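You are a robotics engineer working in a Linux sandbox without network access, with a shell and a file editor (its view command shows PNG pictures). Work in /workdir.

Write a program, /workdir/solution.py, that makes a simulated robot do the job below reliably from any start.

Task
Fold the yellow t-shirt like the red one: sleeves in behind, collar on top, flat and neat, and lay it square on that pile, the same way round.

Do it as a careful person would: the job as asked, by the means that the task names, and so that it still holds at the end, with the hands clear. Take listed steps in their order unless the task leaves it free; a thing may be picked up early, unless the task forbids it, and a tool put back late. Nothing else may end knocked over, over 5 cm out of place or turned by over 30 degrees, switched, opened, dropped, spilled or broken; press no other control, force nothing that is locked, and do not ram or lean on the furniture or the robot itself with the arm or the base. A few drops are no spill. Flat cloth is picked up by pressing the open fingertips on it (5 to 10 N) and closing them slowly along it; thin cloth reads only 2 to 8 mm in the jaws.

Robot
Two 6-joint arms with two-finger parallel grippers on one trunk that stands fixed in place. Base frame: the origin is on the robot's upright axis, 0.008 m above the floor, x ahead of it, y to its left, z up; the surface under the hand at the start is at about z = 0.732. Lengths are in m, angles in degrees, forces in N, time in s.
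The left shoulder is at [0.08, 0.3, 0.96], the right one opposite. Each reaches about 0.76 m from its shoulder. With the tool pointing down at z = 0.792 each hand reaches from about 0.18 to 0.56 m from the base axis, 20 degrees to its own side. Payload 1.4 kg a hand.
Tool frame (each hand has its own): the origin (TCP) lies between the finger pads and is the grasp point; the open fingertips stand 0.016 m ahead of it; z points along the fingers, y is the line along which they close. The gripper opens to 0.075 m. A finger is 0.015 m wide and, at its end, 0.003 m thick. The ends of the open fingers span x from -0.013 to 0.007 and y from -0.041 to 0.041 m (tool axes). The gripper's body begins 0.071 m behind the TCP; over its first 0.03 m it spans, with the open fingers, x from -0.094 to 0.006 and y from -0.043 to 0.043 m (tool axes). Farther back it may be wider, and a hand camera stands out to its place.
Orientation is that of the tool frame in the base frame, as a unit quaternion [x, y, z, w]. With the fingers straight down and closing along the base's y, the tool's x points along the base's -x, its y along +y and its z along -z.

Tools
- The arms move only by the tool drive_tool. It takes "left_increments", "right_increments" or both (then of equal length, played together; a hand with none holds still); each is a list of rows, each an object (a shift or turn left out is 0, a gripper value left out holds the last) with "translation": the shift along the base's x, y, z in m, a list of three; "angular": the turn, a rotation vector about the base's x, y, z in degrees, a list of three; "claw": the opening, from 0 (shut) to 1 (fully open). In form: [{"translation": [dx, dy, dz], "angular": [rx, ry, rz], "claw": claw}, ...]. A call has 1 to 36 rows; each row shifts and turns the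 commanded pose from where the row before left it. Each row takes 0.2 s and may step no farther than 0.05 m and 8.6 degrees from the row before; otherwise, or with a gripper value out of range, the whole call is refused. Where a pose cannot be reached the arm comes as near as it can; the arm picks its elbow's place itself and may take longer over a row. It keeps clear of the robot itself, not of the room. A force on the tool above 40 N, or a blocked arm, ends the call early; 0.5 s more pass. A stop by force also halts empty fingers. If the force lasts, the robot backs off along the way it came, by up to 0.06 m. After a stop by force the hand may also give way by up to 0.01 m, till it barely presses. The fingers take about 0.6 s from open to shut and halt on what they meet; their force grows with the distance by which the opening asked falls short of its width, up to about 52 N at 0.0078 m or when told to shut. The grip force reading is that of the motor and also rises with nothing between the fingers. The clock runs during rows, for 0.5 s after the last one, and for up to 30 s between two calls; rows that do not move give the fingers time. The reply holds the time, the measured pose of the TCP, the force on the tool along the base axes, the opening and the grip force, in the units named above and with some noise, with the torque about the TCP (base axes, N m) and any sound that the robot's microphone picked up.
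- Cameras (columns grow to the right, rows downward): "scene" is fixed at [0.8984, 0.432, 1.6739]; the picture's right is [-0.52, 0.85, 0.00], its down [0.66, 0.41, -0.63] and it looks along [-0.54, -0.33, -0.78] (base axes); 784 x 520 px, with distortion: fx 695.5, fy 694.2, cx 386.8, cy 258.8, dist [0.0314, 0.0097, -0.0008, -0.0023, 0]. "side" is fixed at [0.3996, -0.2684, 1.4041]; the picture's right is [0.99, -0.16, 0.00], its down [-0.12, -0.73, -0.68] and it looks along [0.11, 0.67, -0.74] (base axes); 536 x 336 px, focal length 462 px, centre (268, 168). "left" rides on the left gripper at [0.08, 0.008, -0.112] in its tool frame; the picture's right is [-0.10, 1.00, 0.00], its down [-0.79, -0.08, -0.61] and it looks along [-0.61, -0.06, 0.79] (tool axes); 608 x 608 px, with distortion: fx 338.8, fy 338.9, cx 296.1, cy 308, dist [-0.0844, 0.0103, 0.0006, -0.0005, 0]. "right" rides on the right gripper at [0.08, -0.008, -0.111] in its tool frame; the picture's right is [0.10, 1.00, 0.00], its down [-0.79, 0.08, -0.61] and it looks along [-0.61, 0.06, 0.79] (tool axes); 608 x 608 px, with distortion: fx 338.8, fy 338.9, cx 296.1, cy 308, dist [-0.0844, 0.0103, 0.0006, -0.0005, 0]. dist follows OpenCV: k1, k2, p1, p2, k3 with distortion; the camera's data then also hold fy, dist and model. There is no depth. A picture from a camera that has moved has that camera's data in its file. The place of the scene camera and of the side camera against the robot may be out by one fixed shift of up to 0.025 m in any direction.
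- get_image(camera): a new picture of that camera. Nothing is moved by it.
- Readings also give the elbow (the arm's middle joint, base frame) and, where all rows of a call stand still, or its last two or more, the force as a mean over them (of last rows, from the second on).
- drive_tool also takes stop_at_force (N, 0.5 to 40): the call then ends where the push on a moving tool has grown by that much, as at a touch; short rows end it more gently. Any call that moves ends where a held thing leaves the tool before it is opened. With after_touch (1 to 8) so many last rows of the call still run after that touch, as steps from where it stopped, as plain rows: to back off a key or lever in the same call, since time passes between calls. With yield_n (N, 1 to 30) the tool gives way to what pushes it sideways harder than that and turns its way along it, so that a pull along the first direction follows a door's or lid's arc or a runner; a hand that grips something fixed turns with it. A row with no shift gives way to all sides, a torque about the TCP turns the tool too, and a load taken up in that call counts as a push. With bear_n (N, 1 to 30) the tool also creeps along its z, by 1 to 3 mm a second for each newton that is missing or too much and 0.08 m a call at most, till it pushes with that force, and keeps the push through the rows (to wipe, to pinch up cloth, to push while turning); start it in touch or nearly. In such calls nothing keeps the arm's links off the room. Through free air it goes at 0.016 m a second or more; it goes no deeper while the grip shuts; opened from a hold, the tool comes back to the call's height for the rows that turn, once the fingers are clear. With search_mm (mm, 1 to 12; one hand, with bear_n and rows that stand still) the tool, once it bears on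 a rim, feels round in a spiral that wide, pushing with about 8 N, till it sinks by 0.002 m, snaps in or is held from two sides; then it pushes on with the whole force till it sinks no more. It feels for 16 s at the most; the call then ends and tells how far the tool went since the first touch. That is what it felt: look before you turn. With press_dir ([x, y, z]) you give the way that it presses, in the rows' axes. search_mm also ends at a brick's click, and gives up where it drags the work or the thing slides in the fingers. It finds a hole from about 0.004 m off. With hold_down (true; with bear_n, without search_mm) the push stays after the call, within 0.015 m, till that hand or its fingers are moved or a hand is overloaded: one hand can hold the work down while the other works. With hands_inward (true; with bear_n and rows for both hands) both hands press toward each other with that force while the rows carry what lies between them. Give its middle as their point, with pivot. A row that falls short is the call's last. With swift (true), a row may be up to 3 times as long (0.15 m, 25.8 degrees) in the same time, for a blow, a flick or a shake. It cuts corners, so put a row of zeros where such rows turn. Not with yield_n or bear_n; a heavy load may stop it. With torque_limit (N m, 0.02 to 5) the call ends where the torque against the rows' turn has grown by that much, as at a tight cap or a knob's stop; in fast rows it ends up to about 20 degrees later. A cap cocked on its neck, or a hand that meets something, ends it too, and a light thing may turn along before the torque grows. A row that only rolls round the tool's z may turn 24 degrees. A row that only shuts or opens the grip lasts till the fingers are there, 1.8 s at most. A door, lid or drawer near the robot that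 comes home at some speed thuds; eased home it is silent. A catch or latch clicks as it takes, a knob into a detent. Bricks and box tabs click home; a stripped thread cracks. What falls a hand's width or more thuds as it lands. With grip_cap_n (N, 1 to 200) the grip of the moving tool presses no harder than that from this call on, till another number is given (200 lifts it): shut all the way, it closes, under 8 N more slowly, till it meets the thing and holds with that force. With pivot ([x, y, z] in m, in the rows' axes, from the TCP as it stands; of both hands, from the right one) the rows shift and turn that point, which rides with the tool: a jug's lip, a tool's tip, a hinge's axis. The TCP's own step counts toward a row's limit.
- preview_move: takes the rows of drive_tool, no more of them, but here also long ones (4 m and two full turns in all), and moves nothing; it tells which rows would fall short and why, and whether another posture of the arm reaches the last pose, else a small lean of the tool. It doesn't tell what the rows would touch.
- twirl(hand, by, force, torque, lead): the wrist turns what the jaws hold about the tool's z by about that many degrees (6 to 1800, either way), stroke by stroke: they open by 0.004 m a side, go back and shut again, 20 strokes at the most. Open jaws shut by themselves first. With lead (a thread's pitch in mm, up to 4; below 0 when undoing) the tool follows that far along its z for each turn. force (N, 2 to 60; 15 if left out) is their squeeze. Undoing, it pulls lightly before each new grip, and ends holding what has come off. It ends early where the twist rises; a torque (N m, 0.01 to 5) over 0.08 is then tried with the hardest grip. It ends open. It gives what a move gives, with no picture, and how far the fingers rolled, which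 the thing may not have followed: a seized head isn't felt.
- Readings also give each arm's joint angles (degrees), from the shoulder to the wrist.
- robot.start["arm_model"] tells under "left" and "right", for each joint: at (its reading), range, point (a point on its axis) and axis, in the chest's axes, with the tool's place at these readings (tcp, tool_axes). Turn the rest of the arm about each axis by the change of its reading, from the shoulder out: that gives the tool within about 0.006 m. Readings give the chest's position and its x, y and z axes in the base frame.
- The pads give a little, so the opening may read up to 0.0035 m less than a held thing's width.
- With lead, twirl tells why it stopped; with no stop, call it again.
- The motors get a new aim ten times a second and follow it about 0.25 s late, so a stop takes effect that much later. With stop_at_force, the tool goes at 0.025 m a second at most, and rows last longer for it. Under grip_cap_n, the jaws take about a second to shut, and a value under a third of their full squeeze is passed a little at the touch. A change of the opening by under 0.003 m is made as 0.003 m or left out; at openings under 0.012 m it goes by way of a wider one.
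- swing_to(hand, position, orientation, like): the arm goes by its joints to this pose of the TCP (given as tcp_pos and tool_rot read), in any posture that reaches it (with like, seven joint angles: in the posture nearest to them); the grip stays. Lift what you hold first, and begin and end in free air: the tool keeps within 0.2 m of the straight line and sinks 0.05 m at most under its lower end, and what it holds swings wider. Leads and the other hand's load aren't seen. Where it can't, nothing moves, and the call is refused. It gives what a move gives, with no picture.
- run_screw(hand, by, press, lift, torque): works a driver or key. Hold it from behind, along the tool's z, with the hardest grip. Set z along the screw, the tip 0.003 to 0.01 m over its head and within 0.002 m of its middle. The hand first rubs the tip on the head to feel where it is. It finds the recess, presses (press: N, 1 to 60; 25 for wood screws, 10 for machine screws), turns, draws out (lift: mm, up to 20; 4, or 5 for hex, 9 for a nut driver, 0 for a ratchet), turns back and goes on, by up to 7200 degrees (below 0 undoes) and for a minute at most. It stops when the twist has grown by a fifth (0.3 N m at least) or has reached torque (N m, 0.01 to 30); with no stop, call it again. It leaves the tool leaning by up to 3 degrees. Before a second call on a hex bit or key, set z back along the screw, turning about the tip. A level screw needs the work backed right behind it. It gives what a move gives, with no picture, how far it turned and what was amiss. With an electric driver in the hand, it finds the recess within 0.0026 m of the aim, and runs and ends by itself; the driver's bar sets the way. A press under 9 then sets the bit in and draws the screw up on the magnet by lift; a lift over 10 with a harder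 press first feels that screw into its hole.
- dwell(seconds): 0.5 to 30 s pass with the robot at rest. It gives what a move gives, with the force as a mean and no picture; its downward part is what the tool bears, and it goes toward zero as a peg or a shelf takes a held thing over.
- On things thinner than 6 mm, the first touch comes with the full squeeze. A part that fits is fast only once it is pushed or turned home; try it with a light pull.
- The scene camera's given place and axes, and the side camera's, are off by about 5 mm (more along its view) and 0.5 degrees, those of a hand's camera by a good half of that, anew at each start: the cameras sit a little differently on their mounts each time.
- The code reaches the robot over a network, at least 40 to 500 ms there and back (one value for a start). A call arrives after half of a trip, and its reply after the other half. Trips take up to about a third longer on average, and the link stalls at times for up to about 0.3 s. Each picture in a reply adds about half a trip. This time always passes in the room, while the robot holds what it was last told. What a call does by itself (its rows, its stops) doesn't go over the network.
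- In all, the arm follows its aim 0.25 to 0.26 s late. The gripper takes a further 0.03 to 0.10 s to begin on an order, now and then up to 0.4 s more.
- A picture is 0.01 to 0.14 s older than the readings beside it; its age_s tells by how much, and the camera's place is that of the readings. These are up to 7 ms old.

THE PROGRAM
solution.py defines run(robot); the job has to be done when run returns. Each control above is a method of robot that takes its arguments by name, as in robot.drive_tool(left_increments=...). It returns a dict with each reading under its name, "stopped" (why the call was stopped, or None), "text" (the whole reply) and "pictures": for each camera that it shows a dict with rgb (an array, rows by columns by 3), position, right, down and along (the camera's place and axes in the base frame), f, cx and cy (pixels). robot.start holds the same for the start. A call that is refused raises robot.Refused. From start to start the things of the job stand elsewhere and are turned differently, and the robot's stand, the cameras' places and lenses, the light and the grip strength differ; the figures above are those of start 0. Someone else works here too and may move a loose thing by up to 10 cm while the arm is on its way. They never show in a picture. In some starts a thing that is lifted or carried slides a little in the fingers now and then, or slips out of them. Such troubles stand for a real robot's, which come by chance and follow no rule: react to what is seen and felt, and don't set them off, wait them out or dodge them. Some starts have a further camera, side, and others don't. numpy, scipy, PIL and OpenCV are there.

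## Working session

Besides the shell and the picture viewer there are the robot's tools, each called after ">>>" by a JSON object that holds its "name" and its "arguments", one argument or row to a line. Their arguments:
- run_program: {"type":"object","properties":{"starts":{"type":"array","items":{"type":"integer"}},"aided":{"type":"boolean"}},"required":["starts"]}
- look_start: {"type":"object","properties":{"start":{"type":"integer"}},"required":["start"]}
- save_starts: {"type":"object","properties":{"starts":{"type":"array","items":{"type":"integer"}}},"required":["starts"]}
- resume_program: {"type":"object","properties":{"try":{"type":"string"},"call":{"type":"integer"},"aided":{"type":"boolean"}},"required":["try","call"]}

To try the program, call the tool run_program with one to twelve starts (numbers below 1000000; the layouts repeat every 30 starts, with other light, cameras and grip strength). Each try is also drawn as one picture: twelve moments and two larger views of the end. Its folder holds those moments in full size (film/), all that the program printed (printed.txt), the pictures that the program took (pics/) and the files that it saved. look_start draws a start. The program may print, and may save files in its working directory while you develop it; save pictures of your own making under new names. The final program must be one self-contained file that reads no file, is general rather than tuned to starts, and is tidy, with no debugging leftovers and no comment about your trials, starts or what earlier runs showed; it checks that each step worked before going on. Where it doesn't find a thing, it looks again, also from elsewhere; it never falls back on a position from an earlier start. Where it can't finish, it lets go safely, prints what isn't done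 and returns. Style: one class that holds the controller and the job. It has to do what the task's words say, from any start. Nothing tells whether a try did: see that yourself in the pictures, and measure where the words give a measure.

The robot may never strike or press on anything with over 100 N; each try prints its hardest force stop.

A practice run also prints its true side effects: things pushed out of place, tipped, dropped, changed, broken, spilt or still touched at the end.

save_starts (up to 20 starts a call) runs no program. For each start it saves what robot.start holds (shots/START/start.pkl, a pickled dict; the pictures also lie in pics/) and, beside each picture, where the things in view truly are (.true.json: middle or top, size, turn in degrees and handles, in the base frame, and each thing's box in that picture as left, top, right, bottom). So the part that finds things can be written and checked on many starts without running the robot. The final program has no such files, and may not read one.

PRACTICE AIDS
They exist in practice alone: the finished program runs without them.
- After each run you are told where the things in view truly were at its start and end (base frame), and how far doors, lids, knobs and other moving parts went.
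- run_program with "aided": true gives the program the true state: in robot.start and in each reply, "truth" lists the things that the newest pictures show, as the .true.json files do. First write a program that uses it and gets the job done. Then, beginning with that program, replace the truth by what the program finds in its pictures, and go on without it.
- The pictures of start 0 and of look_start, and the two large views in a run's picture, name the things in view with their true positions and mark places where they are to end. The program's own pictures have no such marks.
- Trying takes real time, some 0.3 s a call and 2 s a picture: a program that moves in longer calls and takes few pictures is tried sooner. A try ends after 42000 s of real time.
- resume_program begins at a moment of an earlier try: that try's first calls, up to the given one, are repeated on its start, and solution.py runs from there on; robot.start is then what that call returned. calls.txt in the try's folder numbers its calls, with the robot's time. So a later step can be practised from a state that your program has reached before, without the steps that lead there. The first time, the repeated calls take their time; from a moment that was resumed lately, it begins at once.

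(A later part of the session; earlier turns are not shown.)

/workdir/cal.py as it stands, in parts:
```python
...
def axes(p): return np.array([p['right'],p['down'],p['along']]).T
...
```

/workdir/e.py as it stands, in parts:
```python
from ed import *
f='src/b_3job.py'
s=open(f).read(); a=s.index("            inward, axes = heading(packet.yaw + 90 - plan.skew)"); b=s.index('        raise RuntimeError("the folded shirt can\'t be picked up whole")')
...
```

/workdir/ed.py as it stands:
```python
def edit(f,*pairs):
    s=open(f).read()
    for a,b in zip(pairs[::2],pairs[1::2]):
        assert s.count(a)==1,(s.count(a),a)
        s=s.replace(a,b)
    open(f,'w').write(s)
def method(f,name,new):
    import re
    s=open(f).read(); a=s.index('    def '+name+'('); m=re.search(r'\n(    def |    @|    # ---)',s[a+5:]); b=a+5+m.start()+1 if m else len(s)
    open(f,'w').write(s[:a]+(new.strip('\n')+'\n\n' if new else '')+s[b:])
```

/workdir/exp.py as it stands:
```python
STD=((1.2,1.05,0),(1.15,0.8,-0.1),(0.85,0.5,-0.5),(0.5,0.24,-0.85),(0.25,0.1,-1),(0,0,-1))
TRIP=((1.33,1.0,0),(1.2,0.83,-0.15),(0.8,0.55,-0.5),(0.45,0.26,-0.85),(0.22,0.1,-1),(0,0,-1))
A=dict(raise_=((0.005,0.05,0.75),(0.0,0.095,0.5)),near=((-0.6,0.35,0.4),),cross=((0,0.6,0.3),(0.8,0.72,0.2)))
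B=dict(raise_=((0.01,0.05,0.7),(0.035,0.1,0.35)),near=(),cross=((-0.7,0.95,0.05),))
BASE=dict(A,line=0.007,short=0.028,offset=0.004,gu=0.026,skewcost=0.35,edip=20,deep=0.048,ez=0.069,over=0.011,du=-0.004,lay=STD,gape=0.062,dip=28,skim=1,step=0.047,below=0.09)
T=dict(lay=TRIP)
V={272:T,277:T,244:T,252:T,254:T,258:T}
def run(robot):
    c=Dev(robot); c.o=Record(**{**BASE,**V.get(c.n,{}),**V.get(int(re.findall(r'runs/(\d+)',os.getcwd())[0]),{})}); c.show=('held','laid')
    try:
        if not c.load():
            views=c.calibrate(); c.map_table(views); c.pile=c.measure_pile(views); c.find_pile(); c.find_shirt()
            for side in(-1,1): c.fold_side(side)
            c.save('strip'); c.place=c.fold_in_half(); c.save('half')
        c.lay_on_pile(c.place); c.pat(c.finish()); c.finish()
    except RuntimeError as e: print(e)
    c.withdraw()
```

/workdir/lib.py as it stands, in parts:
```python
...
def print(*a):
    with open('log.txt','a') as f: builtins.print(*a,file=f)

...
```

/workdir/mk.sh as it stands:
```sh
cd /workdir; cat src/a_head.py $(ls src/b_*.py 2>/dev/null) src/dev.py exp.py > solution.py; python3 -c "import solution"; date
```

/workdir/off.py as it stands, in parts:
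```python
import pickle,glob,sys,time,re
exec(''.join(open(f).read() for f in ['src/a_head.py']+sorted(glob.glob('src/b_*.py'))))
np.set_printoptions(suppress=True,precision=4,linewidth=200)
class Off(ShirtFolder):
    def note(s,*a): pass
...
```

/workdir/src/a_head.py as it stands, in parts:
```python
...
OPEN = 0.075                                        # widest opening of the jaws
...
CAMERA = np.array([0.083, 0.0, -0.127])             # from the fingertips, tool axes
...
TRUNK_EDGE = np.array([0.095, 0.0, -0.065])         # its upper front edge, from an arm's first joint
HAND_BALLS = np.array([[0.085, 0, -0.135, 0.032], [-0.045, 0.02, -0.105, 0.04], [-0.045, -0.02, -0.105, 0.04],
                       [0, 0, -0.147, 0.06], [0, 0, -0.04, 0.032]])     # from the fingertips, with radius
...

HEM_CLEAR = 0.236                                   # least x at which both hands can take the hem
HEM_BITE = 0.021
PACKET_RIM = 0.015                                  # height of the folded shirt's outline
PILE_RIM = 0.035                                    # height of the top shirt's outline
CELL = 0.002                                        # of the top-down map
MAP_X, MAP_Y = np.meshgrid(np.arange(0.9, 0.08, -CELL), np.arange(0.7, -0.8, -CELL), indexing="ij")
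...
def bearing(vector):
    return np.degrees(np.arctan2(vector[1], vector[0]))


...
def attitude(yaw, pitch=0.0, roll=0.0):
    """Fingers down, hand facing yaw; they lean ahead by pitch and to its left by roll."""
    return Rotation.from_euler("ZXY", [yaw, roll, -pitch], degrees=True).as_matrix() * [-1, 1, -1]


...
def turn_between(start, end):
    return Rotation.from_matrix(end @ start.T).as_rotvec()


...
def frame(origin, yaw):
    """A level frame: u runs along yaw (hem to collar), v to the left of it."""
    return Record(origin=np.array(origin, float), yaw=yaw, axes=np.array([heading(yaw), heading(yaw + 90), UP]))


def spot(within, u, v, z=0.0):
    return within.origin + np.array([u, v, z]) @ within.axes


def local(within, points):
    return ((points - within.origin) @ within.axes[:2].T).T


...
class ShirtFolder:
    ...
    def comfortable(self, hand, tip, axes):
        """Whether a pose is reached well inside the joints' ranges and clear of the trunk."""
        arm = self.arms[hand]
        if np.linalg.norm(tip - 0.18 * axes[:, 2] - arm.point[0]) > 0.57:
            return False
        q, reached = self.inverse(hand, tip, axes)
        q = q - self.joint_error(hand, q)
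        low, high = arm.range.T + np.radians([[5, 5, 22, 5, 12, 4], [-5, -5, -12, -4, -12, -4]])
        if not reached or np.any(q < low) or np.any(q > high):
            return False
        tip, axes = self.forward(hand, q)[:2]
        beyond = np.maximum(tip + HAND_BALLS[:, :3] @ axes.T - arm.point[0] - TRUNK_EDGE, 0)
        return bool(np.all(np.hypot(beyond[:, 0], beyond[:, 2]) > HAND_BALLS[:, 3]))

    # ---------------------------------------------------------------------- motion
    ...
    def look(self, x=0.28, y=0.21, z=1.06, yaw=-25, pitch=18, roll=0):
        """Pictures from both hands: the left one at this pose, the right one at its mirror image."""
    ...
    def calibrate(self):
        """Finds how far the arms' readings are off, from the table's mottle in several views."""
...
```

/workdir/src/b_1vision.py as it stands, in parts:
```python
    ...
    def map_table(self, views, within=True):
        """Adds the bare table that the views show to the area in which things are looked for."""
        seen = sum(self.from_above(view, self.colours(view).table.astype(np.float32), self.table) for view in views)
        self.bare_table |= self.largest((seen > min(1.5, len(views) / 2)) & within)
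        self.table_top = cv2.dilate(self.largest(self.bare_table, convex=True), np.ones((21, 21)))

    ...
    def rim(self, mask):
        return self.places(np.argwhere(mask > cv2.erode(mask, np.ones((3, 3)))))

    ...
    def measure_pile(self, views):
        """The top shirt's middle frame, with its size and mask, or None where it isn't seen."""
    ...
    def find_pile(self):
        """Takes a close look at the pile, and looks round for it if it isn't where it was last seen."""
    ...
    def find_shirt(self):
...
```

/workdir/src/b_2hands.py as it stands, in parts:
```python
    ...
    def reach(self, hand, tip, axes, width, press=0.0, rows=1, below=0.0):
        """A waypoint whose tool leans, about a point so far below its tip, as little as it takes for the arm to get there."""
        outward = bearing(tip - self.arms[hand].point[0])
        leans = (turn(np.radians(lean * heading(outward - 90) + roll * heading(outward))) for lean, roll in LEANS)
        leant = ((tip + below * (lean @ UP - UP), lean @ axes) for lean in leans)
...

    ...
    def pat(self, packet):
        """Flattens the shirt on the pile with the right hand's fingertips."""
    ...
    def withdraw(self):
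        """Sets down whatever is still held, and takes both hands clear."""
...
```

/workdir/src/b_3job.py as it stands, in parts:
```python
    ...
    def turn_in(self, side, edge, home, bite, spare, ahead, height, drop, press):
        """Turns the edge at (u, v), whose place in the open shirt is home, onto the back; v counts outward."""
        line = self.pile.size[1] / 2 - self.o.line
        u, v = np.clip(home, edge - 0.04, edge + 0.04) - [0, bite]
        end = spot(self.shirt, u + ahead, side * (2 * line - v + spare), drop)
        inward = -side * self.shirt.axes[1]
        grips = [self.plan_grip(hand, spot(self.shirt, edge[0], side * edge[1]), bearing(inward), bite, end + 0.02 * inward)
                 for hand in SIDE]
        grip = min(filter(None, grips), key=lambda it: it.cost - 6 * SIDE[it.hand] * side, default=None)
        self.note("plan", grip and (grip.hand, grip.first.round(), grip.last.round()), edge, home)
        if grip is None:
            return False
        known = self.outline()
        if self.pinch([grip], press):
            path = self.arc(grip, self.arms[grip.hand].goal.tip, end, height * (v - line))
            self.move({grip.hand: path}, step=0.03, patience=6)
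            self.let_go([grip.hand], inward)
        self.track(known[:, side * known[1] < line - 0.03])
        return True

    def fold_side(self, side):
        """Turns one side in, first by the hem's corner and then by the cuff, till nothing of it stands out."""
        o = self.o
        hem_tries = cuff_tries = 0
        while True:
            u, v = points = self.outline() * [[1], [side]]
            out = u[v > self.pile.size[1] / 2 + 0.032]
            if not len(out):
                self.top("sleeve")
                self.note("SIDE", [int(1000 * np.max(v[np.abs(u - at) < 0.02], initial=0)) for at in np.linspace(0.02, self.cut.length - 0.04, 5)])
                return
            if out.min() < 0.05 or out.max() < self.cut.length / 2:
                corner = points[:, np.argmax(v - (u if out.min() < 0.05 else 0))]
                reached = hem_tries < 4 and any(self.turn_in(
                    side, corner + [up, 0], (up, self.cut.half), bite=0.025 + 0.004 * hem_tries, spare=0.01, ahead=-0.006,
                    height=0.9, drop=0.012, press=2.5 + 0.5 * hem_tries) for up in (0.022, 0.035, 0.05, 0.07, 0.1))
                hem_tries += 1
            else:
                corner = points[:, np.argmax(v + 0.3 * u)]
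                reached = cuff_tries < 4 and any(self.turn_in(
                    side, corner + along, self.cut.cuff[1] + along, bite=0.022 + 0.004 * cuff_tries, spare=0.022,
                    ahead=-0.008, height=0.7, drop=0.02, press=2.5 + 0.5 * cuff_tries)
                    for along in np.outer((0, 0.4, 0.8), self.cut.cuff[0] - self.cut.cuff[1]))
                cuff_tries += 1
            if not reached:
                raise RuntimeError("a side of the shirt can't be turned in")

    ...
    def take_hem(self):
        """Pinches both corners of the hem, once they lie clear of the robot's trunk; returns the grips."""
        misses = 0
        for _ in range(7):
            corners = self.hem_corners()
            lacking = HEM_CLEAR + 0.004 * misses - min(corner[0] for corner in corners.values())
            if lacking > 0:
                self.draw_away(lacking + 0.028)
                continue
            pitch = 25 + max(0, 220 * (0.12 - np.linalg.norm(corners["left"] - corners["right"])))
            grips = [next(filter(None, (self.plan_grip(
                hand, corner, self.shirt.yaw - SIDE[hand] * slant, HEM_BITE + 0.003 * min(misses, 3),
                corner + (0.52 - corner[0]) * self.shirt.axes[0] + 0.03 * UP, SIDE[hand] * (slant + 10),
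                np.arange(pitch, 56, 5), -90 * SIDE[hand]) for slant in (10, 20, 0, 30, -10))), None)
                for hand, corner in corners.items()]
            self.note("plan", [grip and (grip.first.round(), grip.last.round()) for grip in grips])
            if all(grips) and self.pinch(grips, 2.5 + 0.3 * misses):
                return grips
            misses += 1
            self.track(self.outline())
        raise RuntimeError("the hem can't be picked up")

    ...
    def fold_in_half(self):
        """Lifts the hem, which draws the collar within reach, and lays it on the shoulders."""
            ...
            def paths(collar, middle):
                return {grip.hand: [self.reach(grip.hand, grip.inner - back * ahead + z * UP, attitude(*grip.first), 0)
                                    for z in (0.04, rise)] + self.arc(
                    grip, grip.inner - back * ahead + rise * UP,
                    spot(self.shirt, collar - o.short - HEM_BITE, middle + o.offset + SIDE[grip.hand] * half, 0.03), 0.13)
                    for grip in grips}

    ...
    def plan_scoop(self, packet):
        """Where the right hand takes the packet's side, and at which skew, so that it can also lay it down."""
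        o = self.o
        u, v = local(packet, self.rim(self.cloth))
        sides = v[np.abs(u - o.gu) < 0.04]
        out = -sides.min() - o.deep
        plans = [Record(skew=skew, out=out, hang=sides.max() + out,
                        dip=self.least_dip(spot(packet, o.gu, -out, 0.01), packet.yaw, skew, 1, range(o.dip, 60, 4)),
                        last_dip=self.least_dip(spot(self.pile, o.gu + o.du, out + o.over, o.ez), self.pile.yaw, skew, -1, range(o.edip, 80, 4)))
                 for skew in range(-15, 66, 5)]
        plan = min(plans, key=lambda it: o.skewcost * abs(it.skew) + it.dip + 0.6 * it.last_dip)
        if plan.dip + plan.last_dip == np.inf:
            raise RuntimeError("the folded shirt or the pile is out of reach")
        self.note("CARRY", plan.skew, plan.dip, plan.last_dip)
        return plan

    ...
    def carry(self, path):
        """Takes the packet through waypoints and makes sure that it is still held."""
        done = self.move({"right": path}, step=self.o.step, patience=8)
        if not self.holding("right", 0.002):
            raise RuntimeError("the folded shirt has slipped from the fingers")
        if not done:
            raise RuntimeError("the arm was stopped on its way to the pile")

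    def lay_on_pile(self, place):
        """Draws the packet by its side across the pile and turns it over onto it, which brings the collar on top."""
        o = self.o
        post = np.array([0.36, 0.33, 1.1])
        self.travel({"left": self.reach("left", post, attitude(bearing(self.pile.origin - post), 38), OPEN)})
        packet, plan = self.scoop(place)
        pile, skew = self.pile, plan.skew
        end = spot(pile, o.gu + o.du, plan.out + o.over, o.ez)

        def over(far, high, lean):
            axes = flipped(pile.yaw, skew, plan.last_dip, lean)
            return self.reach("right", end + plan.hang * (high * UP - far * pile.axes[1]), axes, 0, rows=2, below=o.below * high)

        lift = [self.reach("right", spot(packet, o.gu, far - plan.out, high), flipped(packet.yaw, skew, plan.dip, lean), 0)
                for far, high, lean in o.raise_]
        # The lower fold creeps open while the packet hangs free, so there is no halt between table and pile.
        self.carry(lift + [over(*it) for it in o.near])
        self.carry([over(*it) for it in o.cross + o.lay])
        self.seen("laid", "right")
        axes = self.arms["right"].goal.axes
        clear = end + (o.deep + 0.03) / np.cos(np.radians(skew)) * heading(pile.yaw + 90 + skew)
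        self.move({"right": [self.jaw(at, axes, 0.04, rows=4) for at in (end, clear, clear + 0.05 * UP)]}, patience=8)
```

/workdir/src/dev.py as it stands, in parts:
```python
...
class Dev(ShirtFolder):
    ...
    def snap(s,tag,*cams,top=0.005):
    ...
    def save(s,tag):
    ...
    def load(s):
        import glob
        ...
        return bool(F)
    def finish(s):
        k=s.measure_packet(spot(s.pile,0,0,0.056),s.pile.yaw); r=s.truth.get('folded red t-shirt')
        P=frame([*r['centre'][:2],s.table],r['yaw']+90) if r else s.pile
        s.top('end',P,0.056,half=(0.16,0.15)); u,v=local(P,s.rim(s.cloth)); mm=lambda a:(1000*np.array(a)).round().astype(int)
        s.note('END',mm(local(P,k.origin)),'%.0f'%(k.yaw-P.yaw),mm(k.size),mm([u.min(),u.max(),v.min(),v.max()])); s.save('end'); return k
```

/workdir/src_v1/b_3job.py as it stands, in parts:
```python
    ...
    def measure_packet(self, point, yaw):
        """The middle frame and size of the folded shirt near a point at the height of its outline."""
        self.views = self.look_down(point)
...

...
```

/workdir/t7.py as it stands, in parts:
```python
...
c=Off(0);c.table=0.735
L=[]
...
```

View /workdir/pics/m.png

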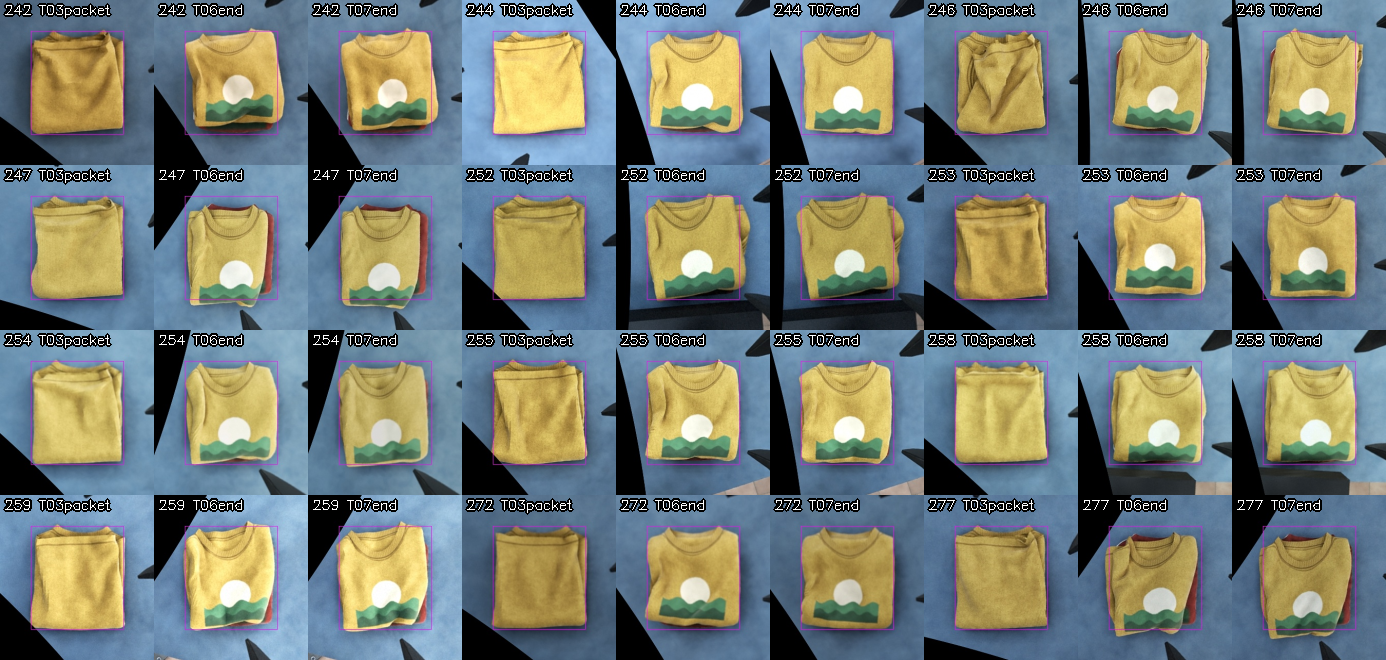

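```bash
cd /workdir && cp -r src src_027 && cp exp.py exp_027.py && cat off.py && cat > e1.py <<'EOF'
from ed import *
edit('src/a_head.py',
'''HEM_CLEAR = 0.236                                   # least x at which both hands can take the hem
HEM_BITE = 0.021
PACKET_RIM = 0.015                                  # height of the folded shirt's outline
PILE_RIM = 0.035                                    # height of the top shirt's outline
''',
'''FOLD_INSET = 0.007                                  # of a side's fold line, from the pile's half width
HEM_CLEAR = 0.236                                   # least x at which both hands can take the hem
HEM_BITE = 0.021                                    # how much of the hem is pinched
HEM_SHORT = 0.028                                   # the hem is laid so far short of the collar's end
HEM_SHIFT = 0.004                                   # and so far to the left
GRIP_AHEAD = 0.026                                  # of the packet's middle, where its weight balances
GRIP_DEPTH = 0.048                                  # how far the fingers go in over the packet's side
GAPE = 0.062                                        # their opening meanwhile
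LANDING = np.array([-0.004, 0.011, 0.069])          # of the fingertips, from their place on a packet on the table
LEAST_DIPS = (28, 20)
BELOW = 0.09
# The way to the pile. LIFT: to the left and up in m, and lean. The others: to the right of the landing place
# and up, in lengths of what hangs from the fingers, and lean.
LIFT = ((0.005, 0.05, 0.75), (0.0, 0.095, 0.5))
APPROACH = ((-0.6, 0.35, 0.4),)
TURN_OVER = ((0, 0.6, 0.3), (0.8, 0.72, 0.2), (1.2, 1.05, 0), (1.15, 0.8, -0.1), (0.85, 0.5, -0.5), (0.5, 0.24, -0.85),
             (0.25, 0.1, -1), (0, 0, -1))

PACKET_RIM = 0.015                                  # height of the folded shirt's outline
PILE_RIM = 0.035                                    # height of the top shirt's outline
PILE_TOP = 0.041
''')
f='src/b_3job.py'
s=open(f).read()
s=s.replace('        o = self.o\n','').replace('self.o.line','FOLD_INSET').replace('o.short','HEM_SHORT').replace('o.offset','HEM_SHIFT')
s=s.replace('spot(self.pile, o.gu + o.du, out + o.over, o.ez)','spot(self.pile, *LANDING + [GRIP_AHEAD, out, 0])').replace('spot(pile, o.gu + o.du, plan.out + o.over, o.ez)','spot(pile, *LANDING + [GRIP_AHEAD, plan.out, 0])')
for a,b in (('o.gu','GRIP_AHEAD'),('o.deep','GRIP_DEPTH'),('o.gape','GAPE'),('o.skim','1'),('o.skewcost','0.35'),('self.o.step','0.047'),('o.below','BELOW'),('o.raise_','LIFT'),('o.near','APPROACH'),('o.cross + o.lay','TURN_OVER'),('o.edip','LEAST_DIPS[1]'),('o.dip','LEAST_DIPS[0]'),(' or True','')):
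    s=s.replace(a,b)
s=s.rstrip('\n')+'''

    def finish_off(self):
        """Pats the shirt flat and makes sure that it lies square on the pile."""
        top = spot(self.pile, 0, 0, PILE_TOP + PACKET_RIM)
        self.pat(self.measure_packet(top, self.pile.yaw))
        packet = self.measure_packet(top, self.pile.yaw)
        self.note("DONE")
        points = local(self.pile, self.rim(self.cloth))
        edges = np.array([points.max(1), -points.min(1)]) - self.pile.size / 2
        if np.abs(packet.size - self.pile.size).max() > 0.025:
            raise RuntimeError("the shirt on the pile hasn't the size of the others")
        if np.abs(edges).max() > 0.025 or abs(packet.yaw - self.pile.yaw) > 10:
            raise RuntimeError("the shirt doesn't lie square on the pile")

    # --------------------------------------------------------------------- the job

    def do_job(self):
        try:
            views = self.calibrate()
            self.map_table(views)
            self.pile = self.measure_pile(views)
            self.find_pile()
            self.find_shirt()
            for side in (-1, 1):
                self.fold_side(side)
            self.lay_on_pile(self.fold_in_half())
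            self.finish_off()
        except (RuntimeError, self.robot.Refused) as trouble:
            print("Not done:", trouble)
        finally:
            self.withdraw()


def run(robot):
    ShirtFolder(robot).do_job()
'''
open(f,'w').write(s)
EOF
python3 e1.py; grep -n '\bo\.' src/*.py | head; ls runs | tail -3; ls runs/027_start252; tail -30 runs/027_start252/log.txt | cut -c1-260
```

```text
import pickle,glob,sys,time,re
exec(''.join(open(f).read() for f in ['src/a_head.py']+sorted(glob.glob('src/b_*.py'))))
np.set_printoptions(suppress=True,precision=4,linewidth=200)
class Off(ShirtFolder):
    def note(s,*a): pass
    def __init__(s,n):
        d=s.d=pickle.load(open(f'runs/009_start{n}/data.pkl','rb'))
        super().__init__(Record(start=d['start'])); s.views=[]
        for h,shot,r in d['views']:
            s.reading=r; s.robot.get_image=lambda camera:{'pictures':{h:shot}}; s.views.append(s.picture(h))
        s.truth=d['truth']; s.zt=s.truth['folded red t-shirt']['centre'][2]-0.0312
        y=s.truth['yellow t-shirt']; c=np.array(y['own_corners']); s.o=(c[0]+c[1])/2; s.ang=bearing(np.array(y['neck'])-s.o)
STARTS=[0,2,3,5,6,7,8,11,12,15,16,18]
half=np.array([(0,0),(0,.15),(.235,.15),(.215,.19),(.305,.235),(.365,.128),(.4,.055),(.385,0)])
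poly=np.vstack([half,half[::-1]*[1,-1]])
T=np.vstack([np.linspace(a,b,int(np.linalg.norm(a-b)*2000)+1) for a,b in zip(poly,poly[1:])])
from scipy.spatial import cKDTree
tree=cKDTree(T)
def shirt_err(c,views):
    P=[]
    for v in views:
        k=c.colours(v); y=c.from_above(v,k.yellow.astype('f'),c.table+0.003)>0.5; t=c.from_above(v,k.table.astype('f'),c.table+0.003)>0.5
        y=y.astype(np.uint8); e=(y>cv2.erode(y,np.ones((3,3))))&(cv2.dilate(t.astype(np.uint8),np.ones((7,7)))>0)
        P.append(c.places(np.argwhere(e)))
    P=(np.vstack(P)-c.o)@np.array([heading(c.ang),heading(c.ang+90)]).T
    x=np.zeros(3)
    for i in range(60):
        R=np.array([[np.cos(x[2]),-np.sin(x[2])],[np.sin(x[2]),np.cos(x[2])]]);Q=(P-[.2,0]-x[:2])@R+[.2,0]
        d,j=tree.query(Q);k=d<max(0.008,0.04-i*.001);E=(Q-T[j])[k];L=Q[k]-Q[k].mean(0)
        x+=1.5*np.r_[E.mean(0),(L[:,0]*E[:,1]-L[:,1]*E[:,0]).sum()/(L**2).sum()]
    return np.r_[x[:2]*1000,np.degrees(x[2])].round(1)
027_start259
027_start272
027_start277
03held_right.jpg
04laid_right.jpg
T01sleeve.jpg
T02sleeve.jpg
T03packet.jpg
T06end.jpg
T07end.jpg
calls.txt
film
film.png
log.txt
pics
printed.txt
solution.py
state_140.1.pkl
state_177.5.pkl
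state_215.5.pkl
state_244.1.pkl
WRONG 0
carry t=202.7 real=831 
    r [ 0.3023 -0.2133  0.1111] err [ 1.3 -0.9 -3.2] [ 0.6 -0.   0. ] F [3.7, -0.3, -0.4] w 0.0068 53.1 q [  1   6 127  43  64   6]
carry t=207.1 real=923 
    r [ 0.2972 -0.289   0.0635] err [ 0.6  0.8 -5.5] [ 0.7 -1.2 -0.3] F [-2.0, -2.5, 1.4] w 0.0068 51.5 q [ 29  43 108  67 132  52]
SNAP 04laid [[0.349, -0.316, 0.795], [0.35, -0.433, 0.77], [0.29, -0.296, 0.801], [0.288, -0.378, 0.802]] [0.361, -0.328, 0.789] top 0.108 0.27
lay_on_pile t=210.4 real=969 
    r [ 0.2988 -0.2238  0.1316] err [-1.6 -1.2 -4.4] [-0.3 -0.1  0.1] F [2.2, 1.7, -0.1] w 0.04 0.0 q [ 40  33 101  82 130  67]
travel t=214.4 real=972 
    r [ 0.2614 -0.3896  0.2416] err [-1.  -0.6 -1.1] [0.1 0.3 0.1] F [1.1, -0.6, 0.1] w 0.0749 0.1 q [-45  -3 106  84  76  56]
TOP end top 0.080 0.29 [[0.078, -0.311], [0.07, -0.435], [0.018, -0.294], [0.012, -0.376], [0.09, -0.328]]
END [  3 -12] 6 [194 203] [-103  102 -110   93]
SAVED end 215.5
travel t=219.7 real=977 
    r [ 0.3251 -0.3023  0.1009] err [-0.6 -1.  -2.1] [-0.1 -0.1 -0.4] F [0.3, -0.9, 0.3] w 0.05 0.1 q [ -1  12 119  48  88  -1]
pat t=237.9 real=1115 FAIL None["row 1 (row 1: the arm would meet the robot's body; short by 0.047 m and 0.0 degrees)"]
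    r [ 0.2231 -0.3359  0.1015] err [19.6 57.9 -1.5] [-0.1  0.  -0.1] F [1.3, -0.4, -0.6] w 0.05 0.1 q [-11  -9 141  47  88 -11]
travel t=241.8 real=1118 DRIFT
    r [ 0.2614 -0.391   0.2418] err [-1.  -1.9 -0.9] [0.1 0.4 0.3] F [-1.0, 0.6, -0.4] w 0.0749 0.0 q [-45  -2 105  84  76  56]
TOP end top 0.077 0.3 [[0.079, -0.31], [0.066, -0.432], [0.019, -0.295], [0.014, -0.375], [0.092, -0.327]]
END [  5 -12] 8 [192 205] [-102  104 -110   99]
SAVED end 244.1
withdraw t=245.3 real=1121 DRIFT
    l [0.524  0.3609 0.4507] err [-1.5  0.  -1.4] [-0.1  0.1 -0.2] F [3.3, -0.1, 4.3] w 0.0749 0.1 q [ -16   17   47   74   54 -101]
withdraw t=246.1 real=1121 
    r [ 0.2623 -0.3903  0.2425] err [-0.1 -1.2 -0.2] [ 0.2  0.4 -0.1] F [0.0, -0.3, -0.6] w 0.0749 0.1 q [-45  -2 105  84  76  56]
travel t=249.2 real=1123 DRIFT
    l [0.2663 0.3529 0.2651] err [-3.7  2.9  0.1] [ 0.  -0.2 -0.3] F [2.1, 0.7, 1.5] w 0.0749 0.0 q [-20 -15 107  81  70 -63]
travel t=254.8 real=1127 
    r [ 0.2696 -0.3499  0.2645] err [-0.4  0.1 -0.4] [ 0.1  0.1 -0.5] F [1.3, -1.2, 1.7] w 0.0749 0.0 q [-19 -17 107  79  72 -61]
```

```bash
cd /workdir && cat > t16.py <<'EOF'
from t7 import *
for n,(s,p) in enumerate(L): print(n,s.origin[:2].round(2),round(s.yaw),p and (p.origin[:2].round(2),round(p.yaw)))
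for post,pitch in (((0.36,0.33,1.1),38),((0.36,0.3,1.06),30),((0.33,0.22,1.06),30),((0.3,0.2,1.06),35),((0.36,0.22,1.06),35)):
    post=np.array(post);o=[]
    for s,p in L:
        if not p: continue
        a=attitude(bearing(p.origin-post),pitch);r=c.reach('left',post,a,OPEN)
        cam=post+r.axes@CAMERA;look=r.axes@[-0.61,-0.06,0.79];d=p.origin-cam
        o.append((int(c.comfortable('left',post,r.axes)),int(np.degrees(np.linalg.norm(turn_between(a,r.axes)))),int(np.degrees(np.arccos(look@d/np.linalg.norm(d))))))
    print(post,pitch,o)
for n in (12,18):
    p=L[n][1]
    for yaw in (0,-90,90):
        w=frame(spot(p,-0.008,0,0.048),p.yaw+yaw)
        print(n,yaw,[(int(c.comfortable('right',t,c.reach('right',t,attitude(w.yaw),0).axes)),int(np.degrees(np.linalg.norm(turn_between(attitude(w.yaw),c.reach('right',t,attitude(w.yaw),0).axes))))) for t in [spot(w,u,v) for u in (0.062,0,-0.062) for v in (0.045,-0.045)]])
EOF
python3 t16.py; grep -n "plan\|pinch\|PINCH\|DRAW" runs/027_start246/log.txt | cut -c1-220 | tail -24
```

```text
0 [0.27 0.17] -2 (array([ 0.53, -0.3 ]), 26)
1 [0.24 0.03] 3 (array([ 0.32, -0.45]), -2)
2 [0.24 0.07] 3 (array([ 0.55, -0.32]), -26)
3 [0.24 0.08] -11 (array([ 0.35, -0.38]), 3)
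4 [0.22 0.01] 9 (array([ 0.39, -0.37]), -24)
5 [0.21 0.08] 11 (array([ 0.39, -0.38]), 32)
6 [ 0.27 -0.05] -13 (array([ 0.34, -0.51]), -32)
7 [0.29 0.14] -14 (array([ 0.51, -0.3 ]), 42)
8 [ 0.24 -0.05] -19 (array([ 0.43, -0.51]), 29)
9 [0.21 0.13] -11 (array([ 0.4 , -0.37]), -1)
10 [ 0.28 -0.01] -2 (array([ 0.5 , -0.45]), 34)
11 [ 0.29 -0.08] -1 (array([ 0.37, -0.48]), 30)
12 [0.19 0.01] 3 (array([ 0.27, -0.34]), -5)
13 [0.2  0.09] 1 (array([ 0.49, -0.32]), -26)
14 [0.27 0.02] 6 (array([ 0.46, -0.34]), 19)
15 [ 0.31 -0.  ] 6 (array([ 0.35, -0.41]), -25)
16 [0.25 0.01] -3 (array([ 0.46, -0.49]), 34)
17 [0.26 0.1 ] -9 (array([ 0.42, -0.32]), 15)
18 [0.18 0.1 ] 5 (array([ 0.27, -0.37]), 3)
19 [ 0.26 -0.01] -4 (array([ 0.41, -0.45]), 16)
[0.36 0.33 1.1 ] 38 [(1, 28, 16), (0, 0, 10), (1, 24, 15), (0, 0, 12), (1, 32, 6), (1, 32, 6), (0, 0, 9), (1, 28, 16), (1, 32, 5), (1, 32, 6), (1, 32, 11), (0, 0, 9), (0, 0, 13), (1, 28, 14), (1, 32, 13), (0, 0, 11), (1, 31, 9), (1, 29, 7), (0, 0, 12), (1, 32, 5)]
[0.36 0.3  1.06] 30 [(1, 12, 7), (1, 20, 3), (1, 12, 7), (1, 20, 4), (1, 20, 5), (1, 20, 4), (1, 20, 3), (1, 12, 7), (1, 15, 2), (1, 20, 5), (1, 12, 3), (1, 20, 3), (1, 21, 5), (1, 12, 6), (1, 16, 6), (1, 20, 3), (1, 16, 2), (1, 16, 6), (1, 24, 4), (1, 20, 3)]
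[0.33 0.22 1.06] 30 [(1, 0, 8), (1, 12, 6), (1, 0, 7), (1, 12, 8), (1, 7, 8), (1, 7, 8), (1, 12, 4), (1, 0, 8), (1, 8, 4), (1, 7, 8), (1, 3, 5), (1, 7, 4), (1, 16, 9), (1, 0, 7), (1, 4, 8), (1, 12, 7), (1, 4, 4), (1, 4, 9), (1, 15, 8), (1, 8, 6)]
[0.3  0.2  1.06] 35 [(1, 0, 12), (1, 8, 11), (1, 0, 11), (1, 4, 12), (1, 3, 12), (1, 4, 12), (1, 7, 9), (1, 0, 12), (1, 0, 7), (1, 0, 11), (1, 0, 8), (1, 3, 9), (1, 12, 14), (1, 0, 11), (1, 0, 11), (1, 4, 11), (1, 0, 7), (1, 0, 12), (1, 12, 13), (1, 3, 10)]
[0.36 0.22 1.06] 35 [(1, 0, 12), (1, 12, 9), (1, 0, 11), (1, 11, 11), (1, 7, 11), (1, 7, 11), (1, 12, 8), (1, 0, 12), (1, 7, 8), (1, 8, 12), (1, 4, 9), (1, 11, 9), (1, 19, 12), (1, 4, 12), (1, 4, 12), (1, 12, 11), (1, 3, 8), (1, 7, 14), (1, 20, 11), (1, 7, 9)]
12 0 [(1, 0), (1, 0), (1, 0), (1, 0), (1, 0), (1, 0)]
12 -90 [(1, 0), (1, 0), (1, 0), (1, 0), (1, 0), (1, 0)]
12 90 [(1, 0), (1, 0), (1, 0), (1, 0), (1, 0), (1, 0)]
18 0 [(1, 0), (1, 0), (1, 0), (1, 0), (1, 0), (1, 0)]
18 -90 [(1, 0), (1, 0), (1, 0), (1, 0), (1, 0), (1, 0)]
18 90 [(1, 0), (1, 0), (1, 0), (1, 0), (0, 0), (1, 0)]
112:pinch t=136.2 real=378 
115:pinch t=140.4 real=407 
117:PINCH 2.5
129:plan [(array([-112.,   26.,    0.]), array([-92.,  26.,   0.])), (array([88., 26.,  0.]), array([68., 26.,  0.]))]
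133:pinch t=156.5 real=461 
138:pinch t=160.8 real=504 FAIL None['row 15 (row 15: the arm would meet the other arm; short by 0.009 m and 0.0 degrees)']
141:PINCH 2.5 2.3
142:pinch t=162.3 real=522 DRIFT
145:pinch t=163.7 real=534 DRIFT
152:plan [(array([-112.,   26.,    0.]), array([-92.,  26.,   0.])), (array([88., 26.,  0.]), array([68., 26.,  0.]))]
156:pinch t=175.3 real=542 
161:pinch t=179.8 real=580 
164:PINCH 3.4 2.5
191:DRAW 0.129 0.276
192:plan [(array([-117.,   25.,    0.]), array([-97.,  25.,   0.])), (array([83., 25.,  0.]), array([63., 25.,  0.]))]
196:pinch t=223.0 real=847 
201:pinch t=227.7 real=914 
204:PINCH 0.0 2.5
205:pinch t=229.2 real=937 
208:pinch t=230.5 real=957 
215:plan [(array([-117.,   25.,    0.]), array([-97.,  25.,   0.])), (array([83., 25.,  0.]), array([63., 25.,  0.]))]
219:pinch t=242.0 real=973 
224:pinch t=246.6 real=1058 
227:PINCH 2.0 3.2
```

```bash
cd /workdir && sed -n 122,195p runs/027_start246/log.txt | cut -c1-200; grep -h "other arm" runs/02[0-7]*/log.txt -l
```

```text
travel t=150.1 real=455 
    l [0.2825 0.21   0.3234] err [ 2.5  0.  -3.1] [-0.2  0.4  0.1] F [0.0, -1.1, 1.6] w 0.0751 0.1 q [ 27 -18  96  76  92   2]
    r [ 0.2821 -0.2108  0.3231] err [ 2.1 -0.8 -3.3] [0.2 0.1 0.1] F [-1.1, -0.6, -2.8] w 0.0751 0.0 q [ 23 -11  94  80  90  -5]
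follow [ 0.2572 -0.052   0.7335] -12.276318357906513 0.0006932823453098536
TOP sleeve top 0.027 0.54 [[0.014, -0.012], [0.014, 0.02], [0.287, -0.05], [0.288, 0.052], [0.382, 0.003]]
SIDE [83, 92, 92, 87, 86]
SAVED strip 151.3
plan [(array([-112.,   26.,    0.]), array([-92.,  26.,   0.])), (array([88., 26.,  0.]), array([68., 26.,  0.]))]
travel t=155.2 real=460 
    l [0.2776 0.0056 0.0697] err [ 3.6  0.8 -4.2] [ 0.1 -0.1  0.4] F [-0.7, 1.9, 1.7] w 0.0367 0.0 q [ 53  19 120  19  70 -57]
    r [ 0.2506 -0.1131  0.0713] err [ 1.  -3.7 -2.6] [ 0.2 -0.  -0.2] F [0.6, -0.2, 1.4] w 0.0367 0.1 q [ 39   3 143  17  72 -49]
pinch t=156.5 real=461 
    l [0.2761 0.0062 0.0327] err [ 2.1  1.4 -3.2] [ 0.1 -0.1  0.3] F [0.7, 1.1, 2.1] w 0.0367 0.1 q [ 53  25 123  10  70 -57]
    r [ 0.2497 -0.1118  0.0333] err [ 0.2 -2.4 -2.6] [ 0.2 -0.1  0. ] F [0.4, 0.2, 1.9] w 0.0367 0.1 q [ 39  11 146   6  72 -48]
WRONG 0
WRONG 0
pinch t=160.8 real=504 FAIL None['row 15 (row 15: the arm would meet the other arm; short by 0.009 m and 0.0 degrees)']
    l [ 0.2882 -0.0014  0.0091] err [ -0.8   2.1 -12.7] [0.  1.6 0.5] F [-1.4, 2.1, 4.4] w 0.0025 50.1 q [ 52  31 119   9  68 -58]
    r [ 0.2657 -0.107   0.0105] err [ -2.2   0.8 -11.4] [ 0.7  1.3 -0. ] F [-0.8, 0.3, -0.6] w 0.0023 47.2 q [ 37  19 143   2  70 -50]
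PINCH 2.5 2.3
pinch t=162.3 real=522 DRIFT
    l [ 0.2843 -0.0021  0.0077] err [10.3 -6.9 -2.1] [-1.1 -2.4 -0.4] F [1.6, 0.1, 7.3] w 0.0371 0.0 q [ 54  29 124   3  71 -58]
    r [ 0.2523 -0.1122  0.0092] err [ 2.8 -2.8 -0.7] [-0.4 -1.   0.2] F [1.8, 0.7, -1.0] w 0.0374 0.1 q [ 40  17 147  -2  73 -49]
pinch t=163.7 real=534 DRIFT
    l [0.2736 0.0102 0.0588] err [ -0.5   5.4 -15. ] [ 1.3 -0.7 -0.3] F [-1.1, -0.6, -0.4] w 0.0371 0.0 q [ 54  20 122  17  71 -57]
    r [ 0.2527 -0.1125  0.0744] err [ 3.2 -3.   0.5] [-0.4 -1.2  0. ] F [-0.6, -0.6, -1.8] w 0.0374 0.1 q [ 40   2 142  18  73 -49]
travel t=166.8 real=536 DRIFT
    l [0.2797 0.2141 0.3114] err [ -0.3   4.1 -15.1] [ 0.7  1.3 -0.6] F [-1.7, 0.5, -3.0] w 0.0751 0.1 q [ 27 -18  99  74  92   0]
    r [ 0.2828 -0.2113  0.3281] err [ 2.8 -1.3  1.6] [-1.3 -0.4  0.6] F [2.2, 0.6, 1.6] w 0.0749 0.1 q [ 24 -10  92  81  91  -5]
follow [ 0.2612 -0.054   0.7335] -12.275702325226561 0.0017863246612250805
plan [(array([-112.,   26.,    0.]), array([-92.,  26.,   0.])), (array([88., 26.,  0.]), array([68., 26.,  0.]))]
travel t=173.9 real=541 
    l [0.2805 0.0023 0.0707] err [-0.6  1.5 -3.3] [0.3 0.  0.2] F [-1.0, 0.2, 1.3] w 0.0403 0.1 q [ 53  20 119  20  69 -57]
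    r [ 0.2541 -0.111   0.072 ] err [-2.  0. -2.] [-0.4  0.1 -0.2] F [-1.7, -1.2, 0.1] w 0.0401 0.1 q [ 39   4 142  18  72 -49]
pinch t=175.3 real=542 
    l [0.2807 0.0011 0.0337] err [-0.4  0.3 -2.3] [ 0.3 -0.   0. ] F [-0.1, 0.6, 1.3] w 0.0403 0.0 q [ 53  26 121  12  69 -58]
    r [ 0.2538 -0.1121  0.0345] err [-2.2 -1.  -1.4] [-0.4  0.2  0.1] F [0.2, 0.1, 0.3] w 0.0401 0.0 q [ 39  11 145   7  71 -49]
WRONG 0
WRONG 0
pinch t=179.8 real=580 
    l [ 0.2973 -0.0045  0.0158] err [-2.6  2.7 -6.1] [ 0.4  1.3 -0.1] F [-0.2, 0.0, -1.5] w 0.0034 59.2 q [ 51  32 117  12  68 -60]
    r [ 0.2779 -0.1092  0.0213] err [-0.4  1.7 -0.6] [ 0.6  0.4 -0.2] F [-0.3, 1.5, -1.3] w 0.0025 60.0 q [ 35  18 141   6  70 -52]
PINCH 3.4 2.5
fold_in_half t=188.6 real=678 FAIL None['row 1 (row 1: the arm would meet the other arm; short by 0.024 m and 1.0 degrees)']
    l [ 0.2671 -0.0002  0.1826] err [-165.3   33.    56.5] [ -0.3  -0.2 -17.8] F [-0.4, 0.2, -0.7] w 0.0034 60.2 q [ 55   8 106  42  69 -55]
    r [ 0.2502 -0.1056  0.1621] err [-159.1   32.7   36. ] [ 0.   0.2 16.8] F [-2.1, 0.3, -1.0] w 0.0025 59.7 q [ 40  -8 129  41  72 -46]
fold_in_half t=190.9 real=708 DRIFT
    l [ 0.3008 -0.0113  0.0191] err [ 1.3 -4.5  4.1] [-1.2 -0.  -0.2] F [0.6, 1.5, 5.0] w 0.0034 59.6 q [ 51  31 117  10  68 -60]
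    r [ 0.2721 -0.1149  0.0155] err [-3.9 -3.   0.5] [-0.8  0.4 -0.2] F [-0.9, -1.1, 3.3] w 0.0023 59.9 q [ 36  18 142   4  71 -52]
let_go t=195.3 real=777 DRIFT
    l [ 0.2877 -0.0038  0.0748] err [ 1.8  0.  -0.2] [ 0.3 -0.1  0. ] F [-0.4, 0.0, -0.9] w 0.0241 0.1 q [ 53  21 116  21  69 -58]
    r [ 0.2581 -0.1099  0.0635] err [ -4.2  -1.  -11.5] [-0.1 -0.3 -0.2] F [0.7, -1.3, -1.3] w 0.0245 0.2 q [ 38   6 142  15  72 -49]
travel t=198.4 real=785 DRIFT
    l [0.2826 0.2055 0.3278] err [ 2.6 -4.5  1.3] [ 0.9 -0.4 -0.2] F [-1.1, 0.6, -2.1] w 0.0751 0.1 q [ 30 -17  95  76  94   3]
    r [ 0.2783 -0.2067  0.3245] err [-1.7  3.3 -1.9] [ 0.4 -0.6  0.4] F [0.8, 0.9, -0.2] w 0.0751 0.0 q [ 24 -12  94  80  90  -4]
follow [ 0.1624 -0.0011  0.7335] -17.241175173264928 0.0009088512160815299
travel t=203.6 real=790 
    l [0.267  0.3509 0.2737] err [-3.   0.9 -2.7] [ 0.1  0.8 -0.7] F [1.4, 2.4, 1.2] w 0.0751 0.1 q [-19 -23 111  77  75 -64]
travel t=206.7 real=792 
    r [ 0.5129 -0.1073  0.0753] err [2.6 1.7 5.3] [ 0.3 -0.7 -0. ] F [-2.4, -1.1, 0.8] w 0.0603 0.1 q [25 40 89 25 95  6]
WRONG 0
draw_away t=210.9 real=825 
    r [ 0.6212 -0.1425  0.0031] err [-11.9   4.7  -2.9] [0.4 2.  0.4] F [-6.9, -1.0, 4.4] w 0.0603 0.4 q [16 72 44 40 90 -2]
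draw_away t=212.4 real=835 
    r [ 0.635  -0.1457  0.0768] err [1.9 1.4 0.9] [ 0.3 -0.1  0.4] F [4.5, 1.2, -0.2] w 0.0603 0.0 q [16 72 29 54 91 -2]
travel t=215.6 real=838 
    l [0.2807 0.2093 0.3223] err [ 0.7 -0.7 -4.2] [0.1 0.3 0.1] F [1.3, 1.2, -1.4] w 0.0751 0.1 q [ 28 -18  97  75  92   2]
    r [ 0.2796 -0.2103  0.3266] err [-0.4 -0.3  0.2] [ 0.1 -0.2  0.1] F [1.5, 0.5, 0.8] w 0.0751 0.1 q [ 24 -11  93  81  90  -4]
follow [ 0.2764 -0.0251  0.7335] -17.241327144850864 0.00132075441069901
DRAW 0.129 0.276
plan [(array([-117.,   25.,    0.]), array([-97.,  25.,   0.])), (array([83., 25.,  0.]), array([63., 25.,  0.]))]
travel t=221.7 real=843 
    l [ 0.3993 -0.0177  0.0724] err [ 1.4  0.  -1.4] [-0.1 -0.3 -0. ] F [1.1, 1.1, 0.0] w 0.0367 0.1 q [ 42  40  86  39  67 -75]
    r [ 0.3721 -0.1342  0.0743] err [-1.3 -0.4  0.4] [-0.2 -0.2  0.2] F [0.5, 0.2, 2.3] w 0.0367 0.1 q [ 24  21 119  28  70 -60]
runs/027_start246/log.txt
```

```bash
cd /workdir && cat > e1.py <<'EOF'
from ed import *
edit('src/a_head.py',
'''        beyond = np.maximum(tip + HAND_BALLS[:, :3] @ axes.T - arm.point[0] - TRUNK_EDGE, 0)
        return bool(np.all(np.hypot(beyond[:, 0], beyond[:, 2]) > HAND_BALLS[:, 3]))
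''','''        balls = tip + HAND_BALLS[:, :3] @ axes.T - arm.point[0]
        from_trunk = np.linalg.norm(np.maximum(balls - TRUNK_EDGE, 0)[:, ::2], axis=1)
        from_shoulder = np.linalg.norm(balls[:, :2], axis=1) - 0.055
        return bool(np.all(np.minimum(from_trunk, from_shoulder) > HAND_BALLS[:, 3]))
''')
edit('src/b_3job.py','220 * (0.12 - np','220 * (0.135 - np',
'''post = np.array([0.36, 0.33, 1.1])''','''post = np.array([0.34, 0.28, 1.06])''','self.pile.origin - post), 38)','self.pile.origin - post), 30)')
s=open('src/dev.py').read()
a=s.index('    def finish(s):')
s=s[:a]+'''    def measure_packet(s,point,yaw):
        k=super().measure_packet(point,yaw)
        if point[2]-s.table>0.04:
            r=s.truth.get('folded red t-shirt')
            P=frame([*r['centre'][:2],s.table],r['yaw']+90) if r else s.pile
            s.top('end',P,0.056,half=(0.16,0.15)); u,v=local(P,s.rim(s.cloth)); mm=lambda a:(1000*np.array(a)).round().astype(int)
            s.note('END',mm(local(P,k.origin)),'%.0f'%(k.yaw-P.yaw),mm(k.size),mm([u.min(),u.max(),v.min(),v.max()])); s.gap(); s.save('end')
        return k
    def gap(s):
        y=s.truth.get('yellow t-shirt')
        if y: c=np.array(y['own_corners']); s.note('GAP',int(1000*np.linalg.norm(c[0]-c[1])),int(1000*np.linalg.norm(c[2]-c[3])))
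    def scoop(s,*a):
        r=super().scoop(*a); s.gap(); return r
    def fold_in_half(s):
        s.save('strip'); s.place=super().fold_in_half(); s.save('half'); return s.place
def run(robot):
    c=Dev(robot); c.show=SHOW
    globals().update({**BASE,**V.get(c.n,{}),**V.get(int(re.findall(r'runs/(\\d+)',os.getcwd())[0]),{})})
    if c.load(): resumed(c)
    else: c.do_job()
'''
open('src/dev.py','w').write(s)
EOF
python3 e1.py; cat > exp.py <<'EOF'
SHOW=('held',)
IN=((0,0.6,0.3),(0.8,0.72,0.2))
STD=((1.2,1.05,0),(1.15,0.8,-0.1),(0.85,0.5,-0.5),(0.5,0.24,-0.85),(0.25,0.1,-1),(0,0,-1))
BOOK=((1.25,0.95,0),(1.0,0.83,-0.2),(0.65,0.62,-0.5),(0.3,0.35,-0.85),(0.1,0.14,-1),(0,0,-1))
LOW=dict(LIFT=((0.0,0.05,0.85),),APPROACH=((-0.7,0.15,0.8),))
LIN=((0,0.25,0.75),(0.9,0.4,0.5),(1.25,0.7,0.25))
BASE=dict(GRIP_AHEAD=0.021,BELOW=0.04)
V={}
for n in (7,12,19):
    V[330+n]=dict(TURN_OVER=IN+BOOK)
    V[360+n]=dict(LOW,TURN_OVER=LIN+STD)
    V[390+n]=dict(LOW,TURN_OVER=LIN+BOOK)
def carry(s,path):
    ShirtFolder.carry(s,path); s.snap('%02dcarry'%s.k,'left'); s.gap()
Dev.carry=carry
def resumed(c):
    c.lay_on_pile(c.place); c.finish_off(); c.withdraw()
EOF
sh mk.sh; python3 t16.py | tail -6
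```

```text
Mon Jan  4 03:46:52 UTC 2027
12 0 [(1, 0), (1, 0), (1, 0), (1, 0), (1, 12), (1, 4)]
12 -90 [(1, 0), (1, 0), (1, 0), (1, 0), (1, 0), (1, 0)]
12 90 [(1, 0), (1, 0), (1, 0), (1, 0), (1, 0), (1, 0)]
18 0 [(1, 0), (1, 0), (1, 0), (1, 0), (1, 12), (1, 0)]
18 -90 [(1, 0), (1, 0), (1, 0), (1, 0), (1, 0), (1, 0)]
18 90 [(1, 0), (1, 0), (1, 0), (1, 0), (0, 0), (1, 0)]
```

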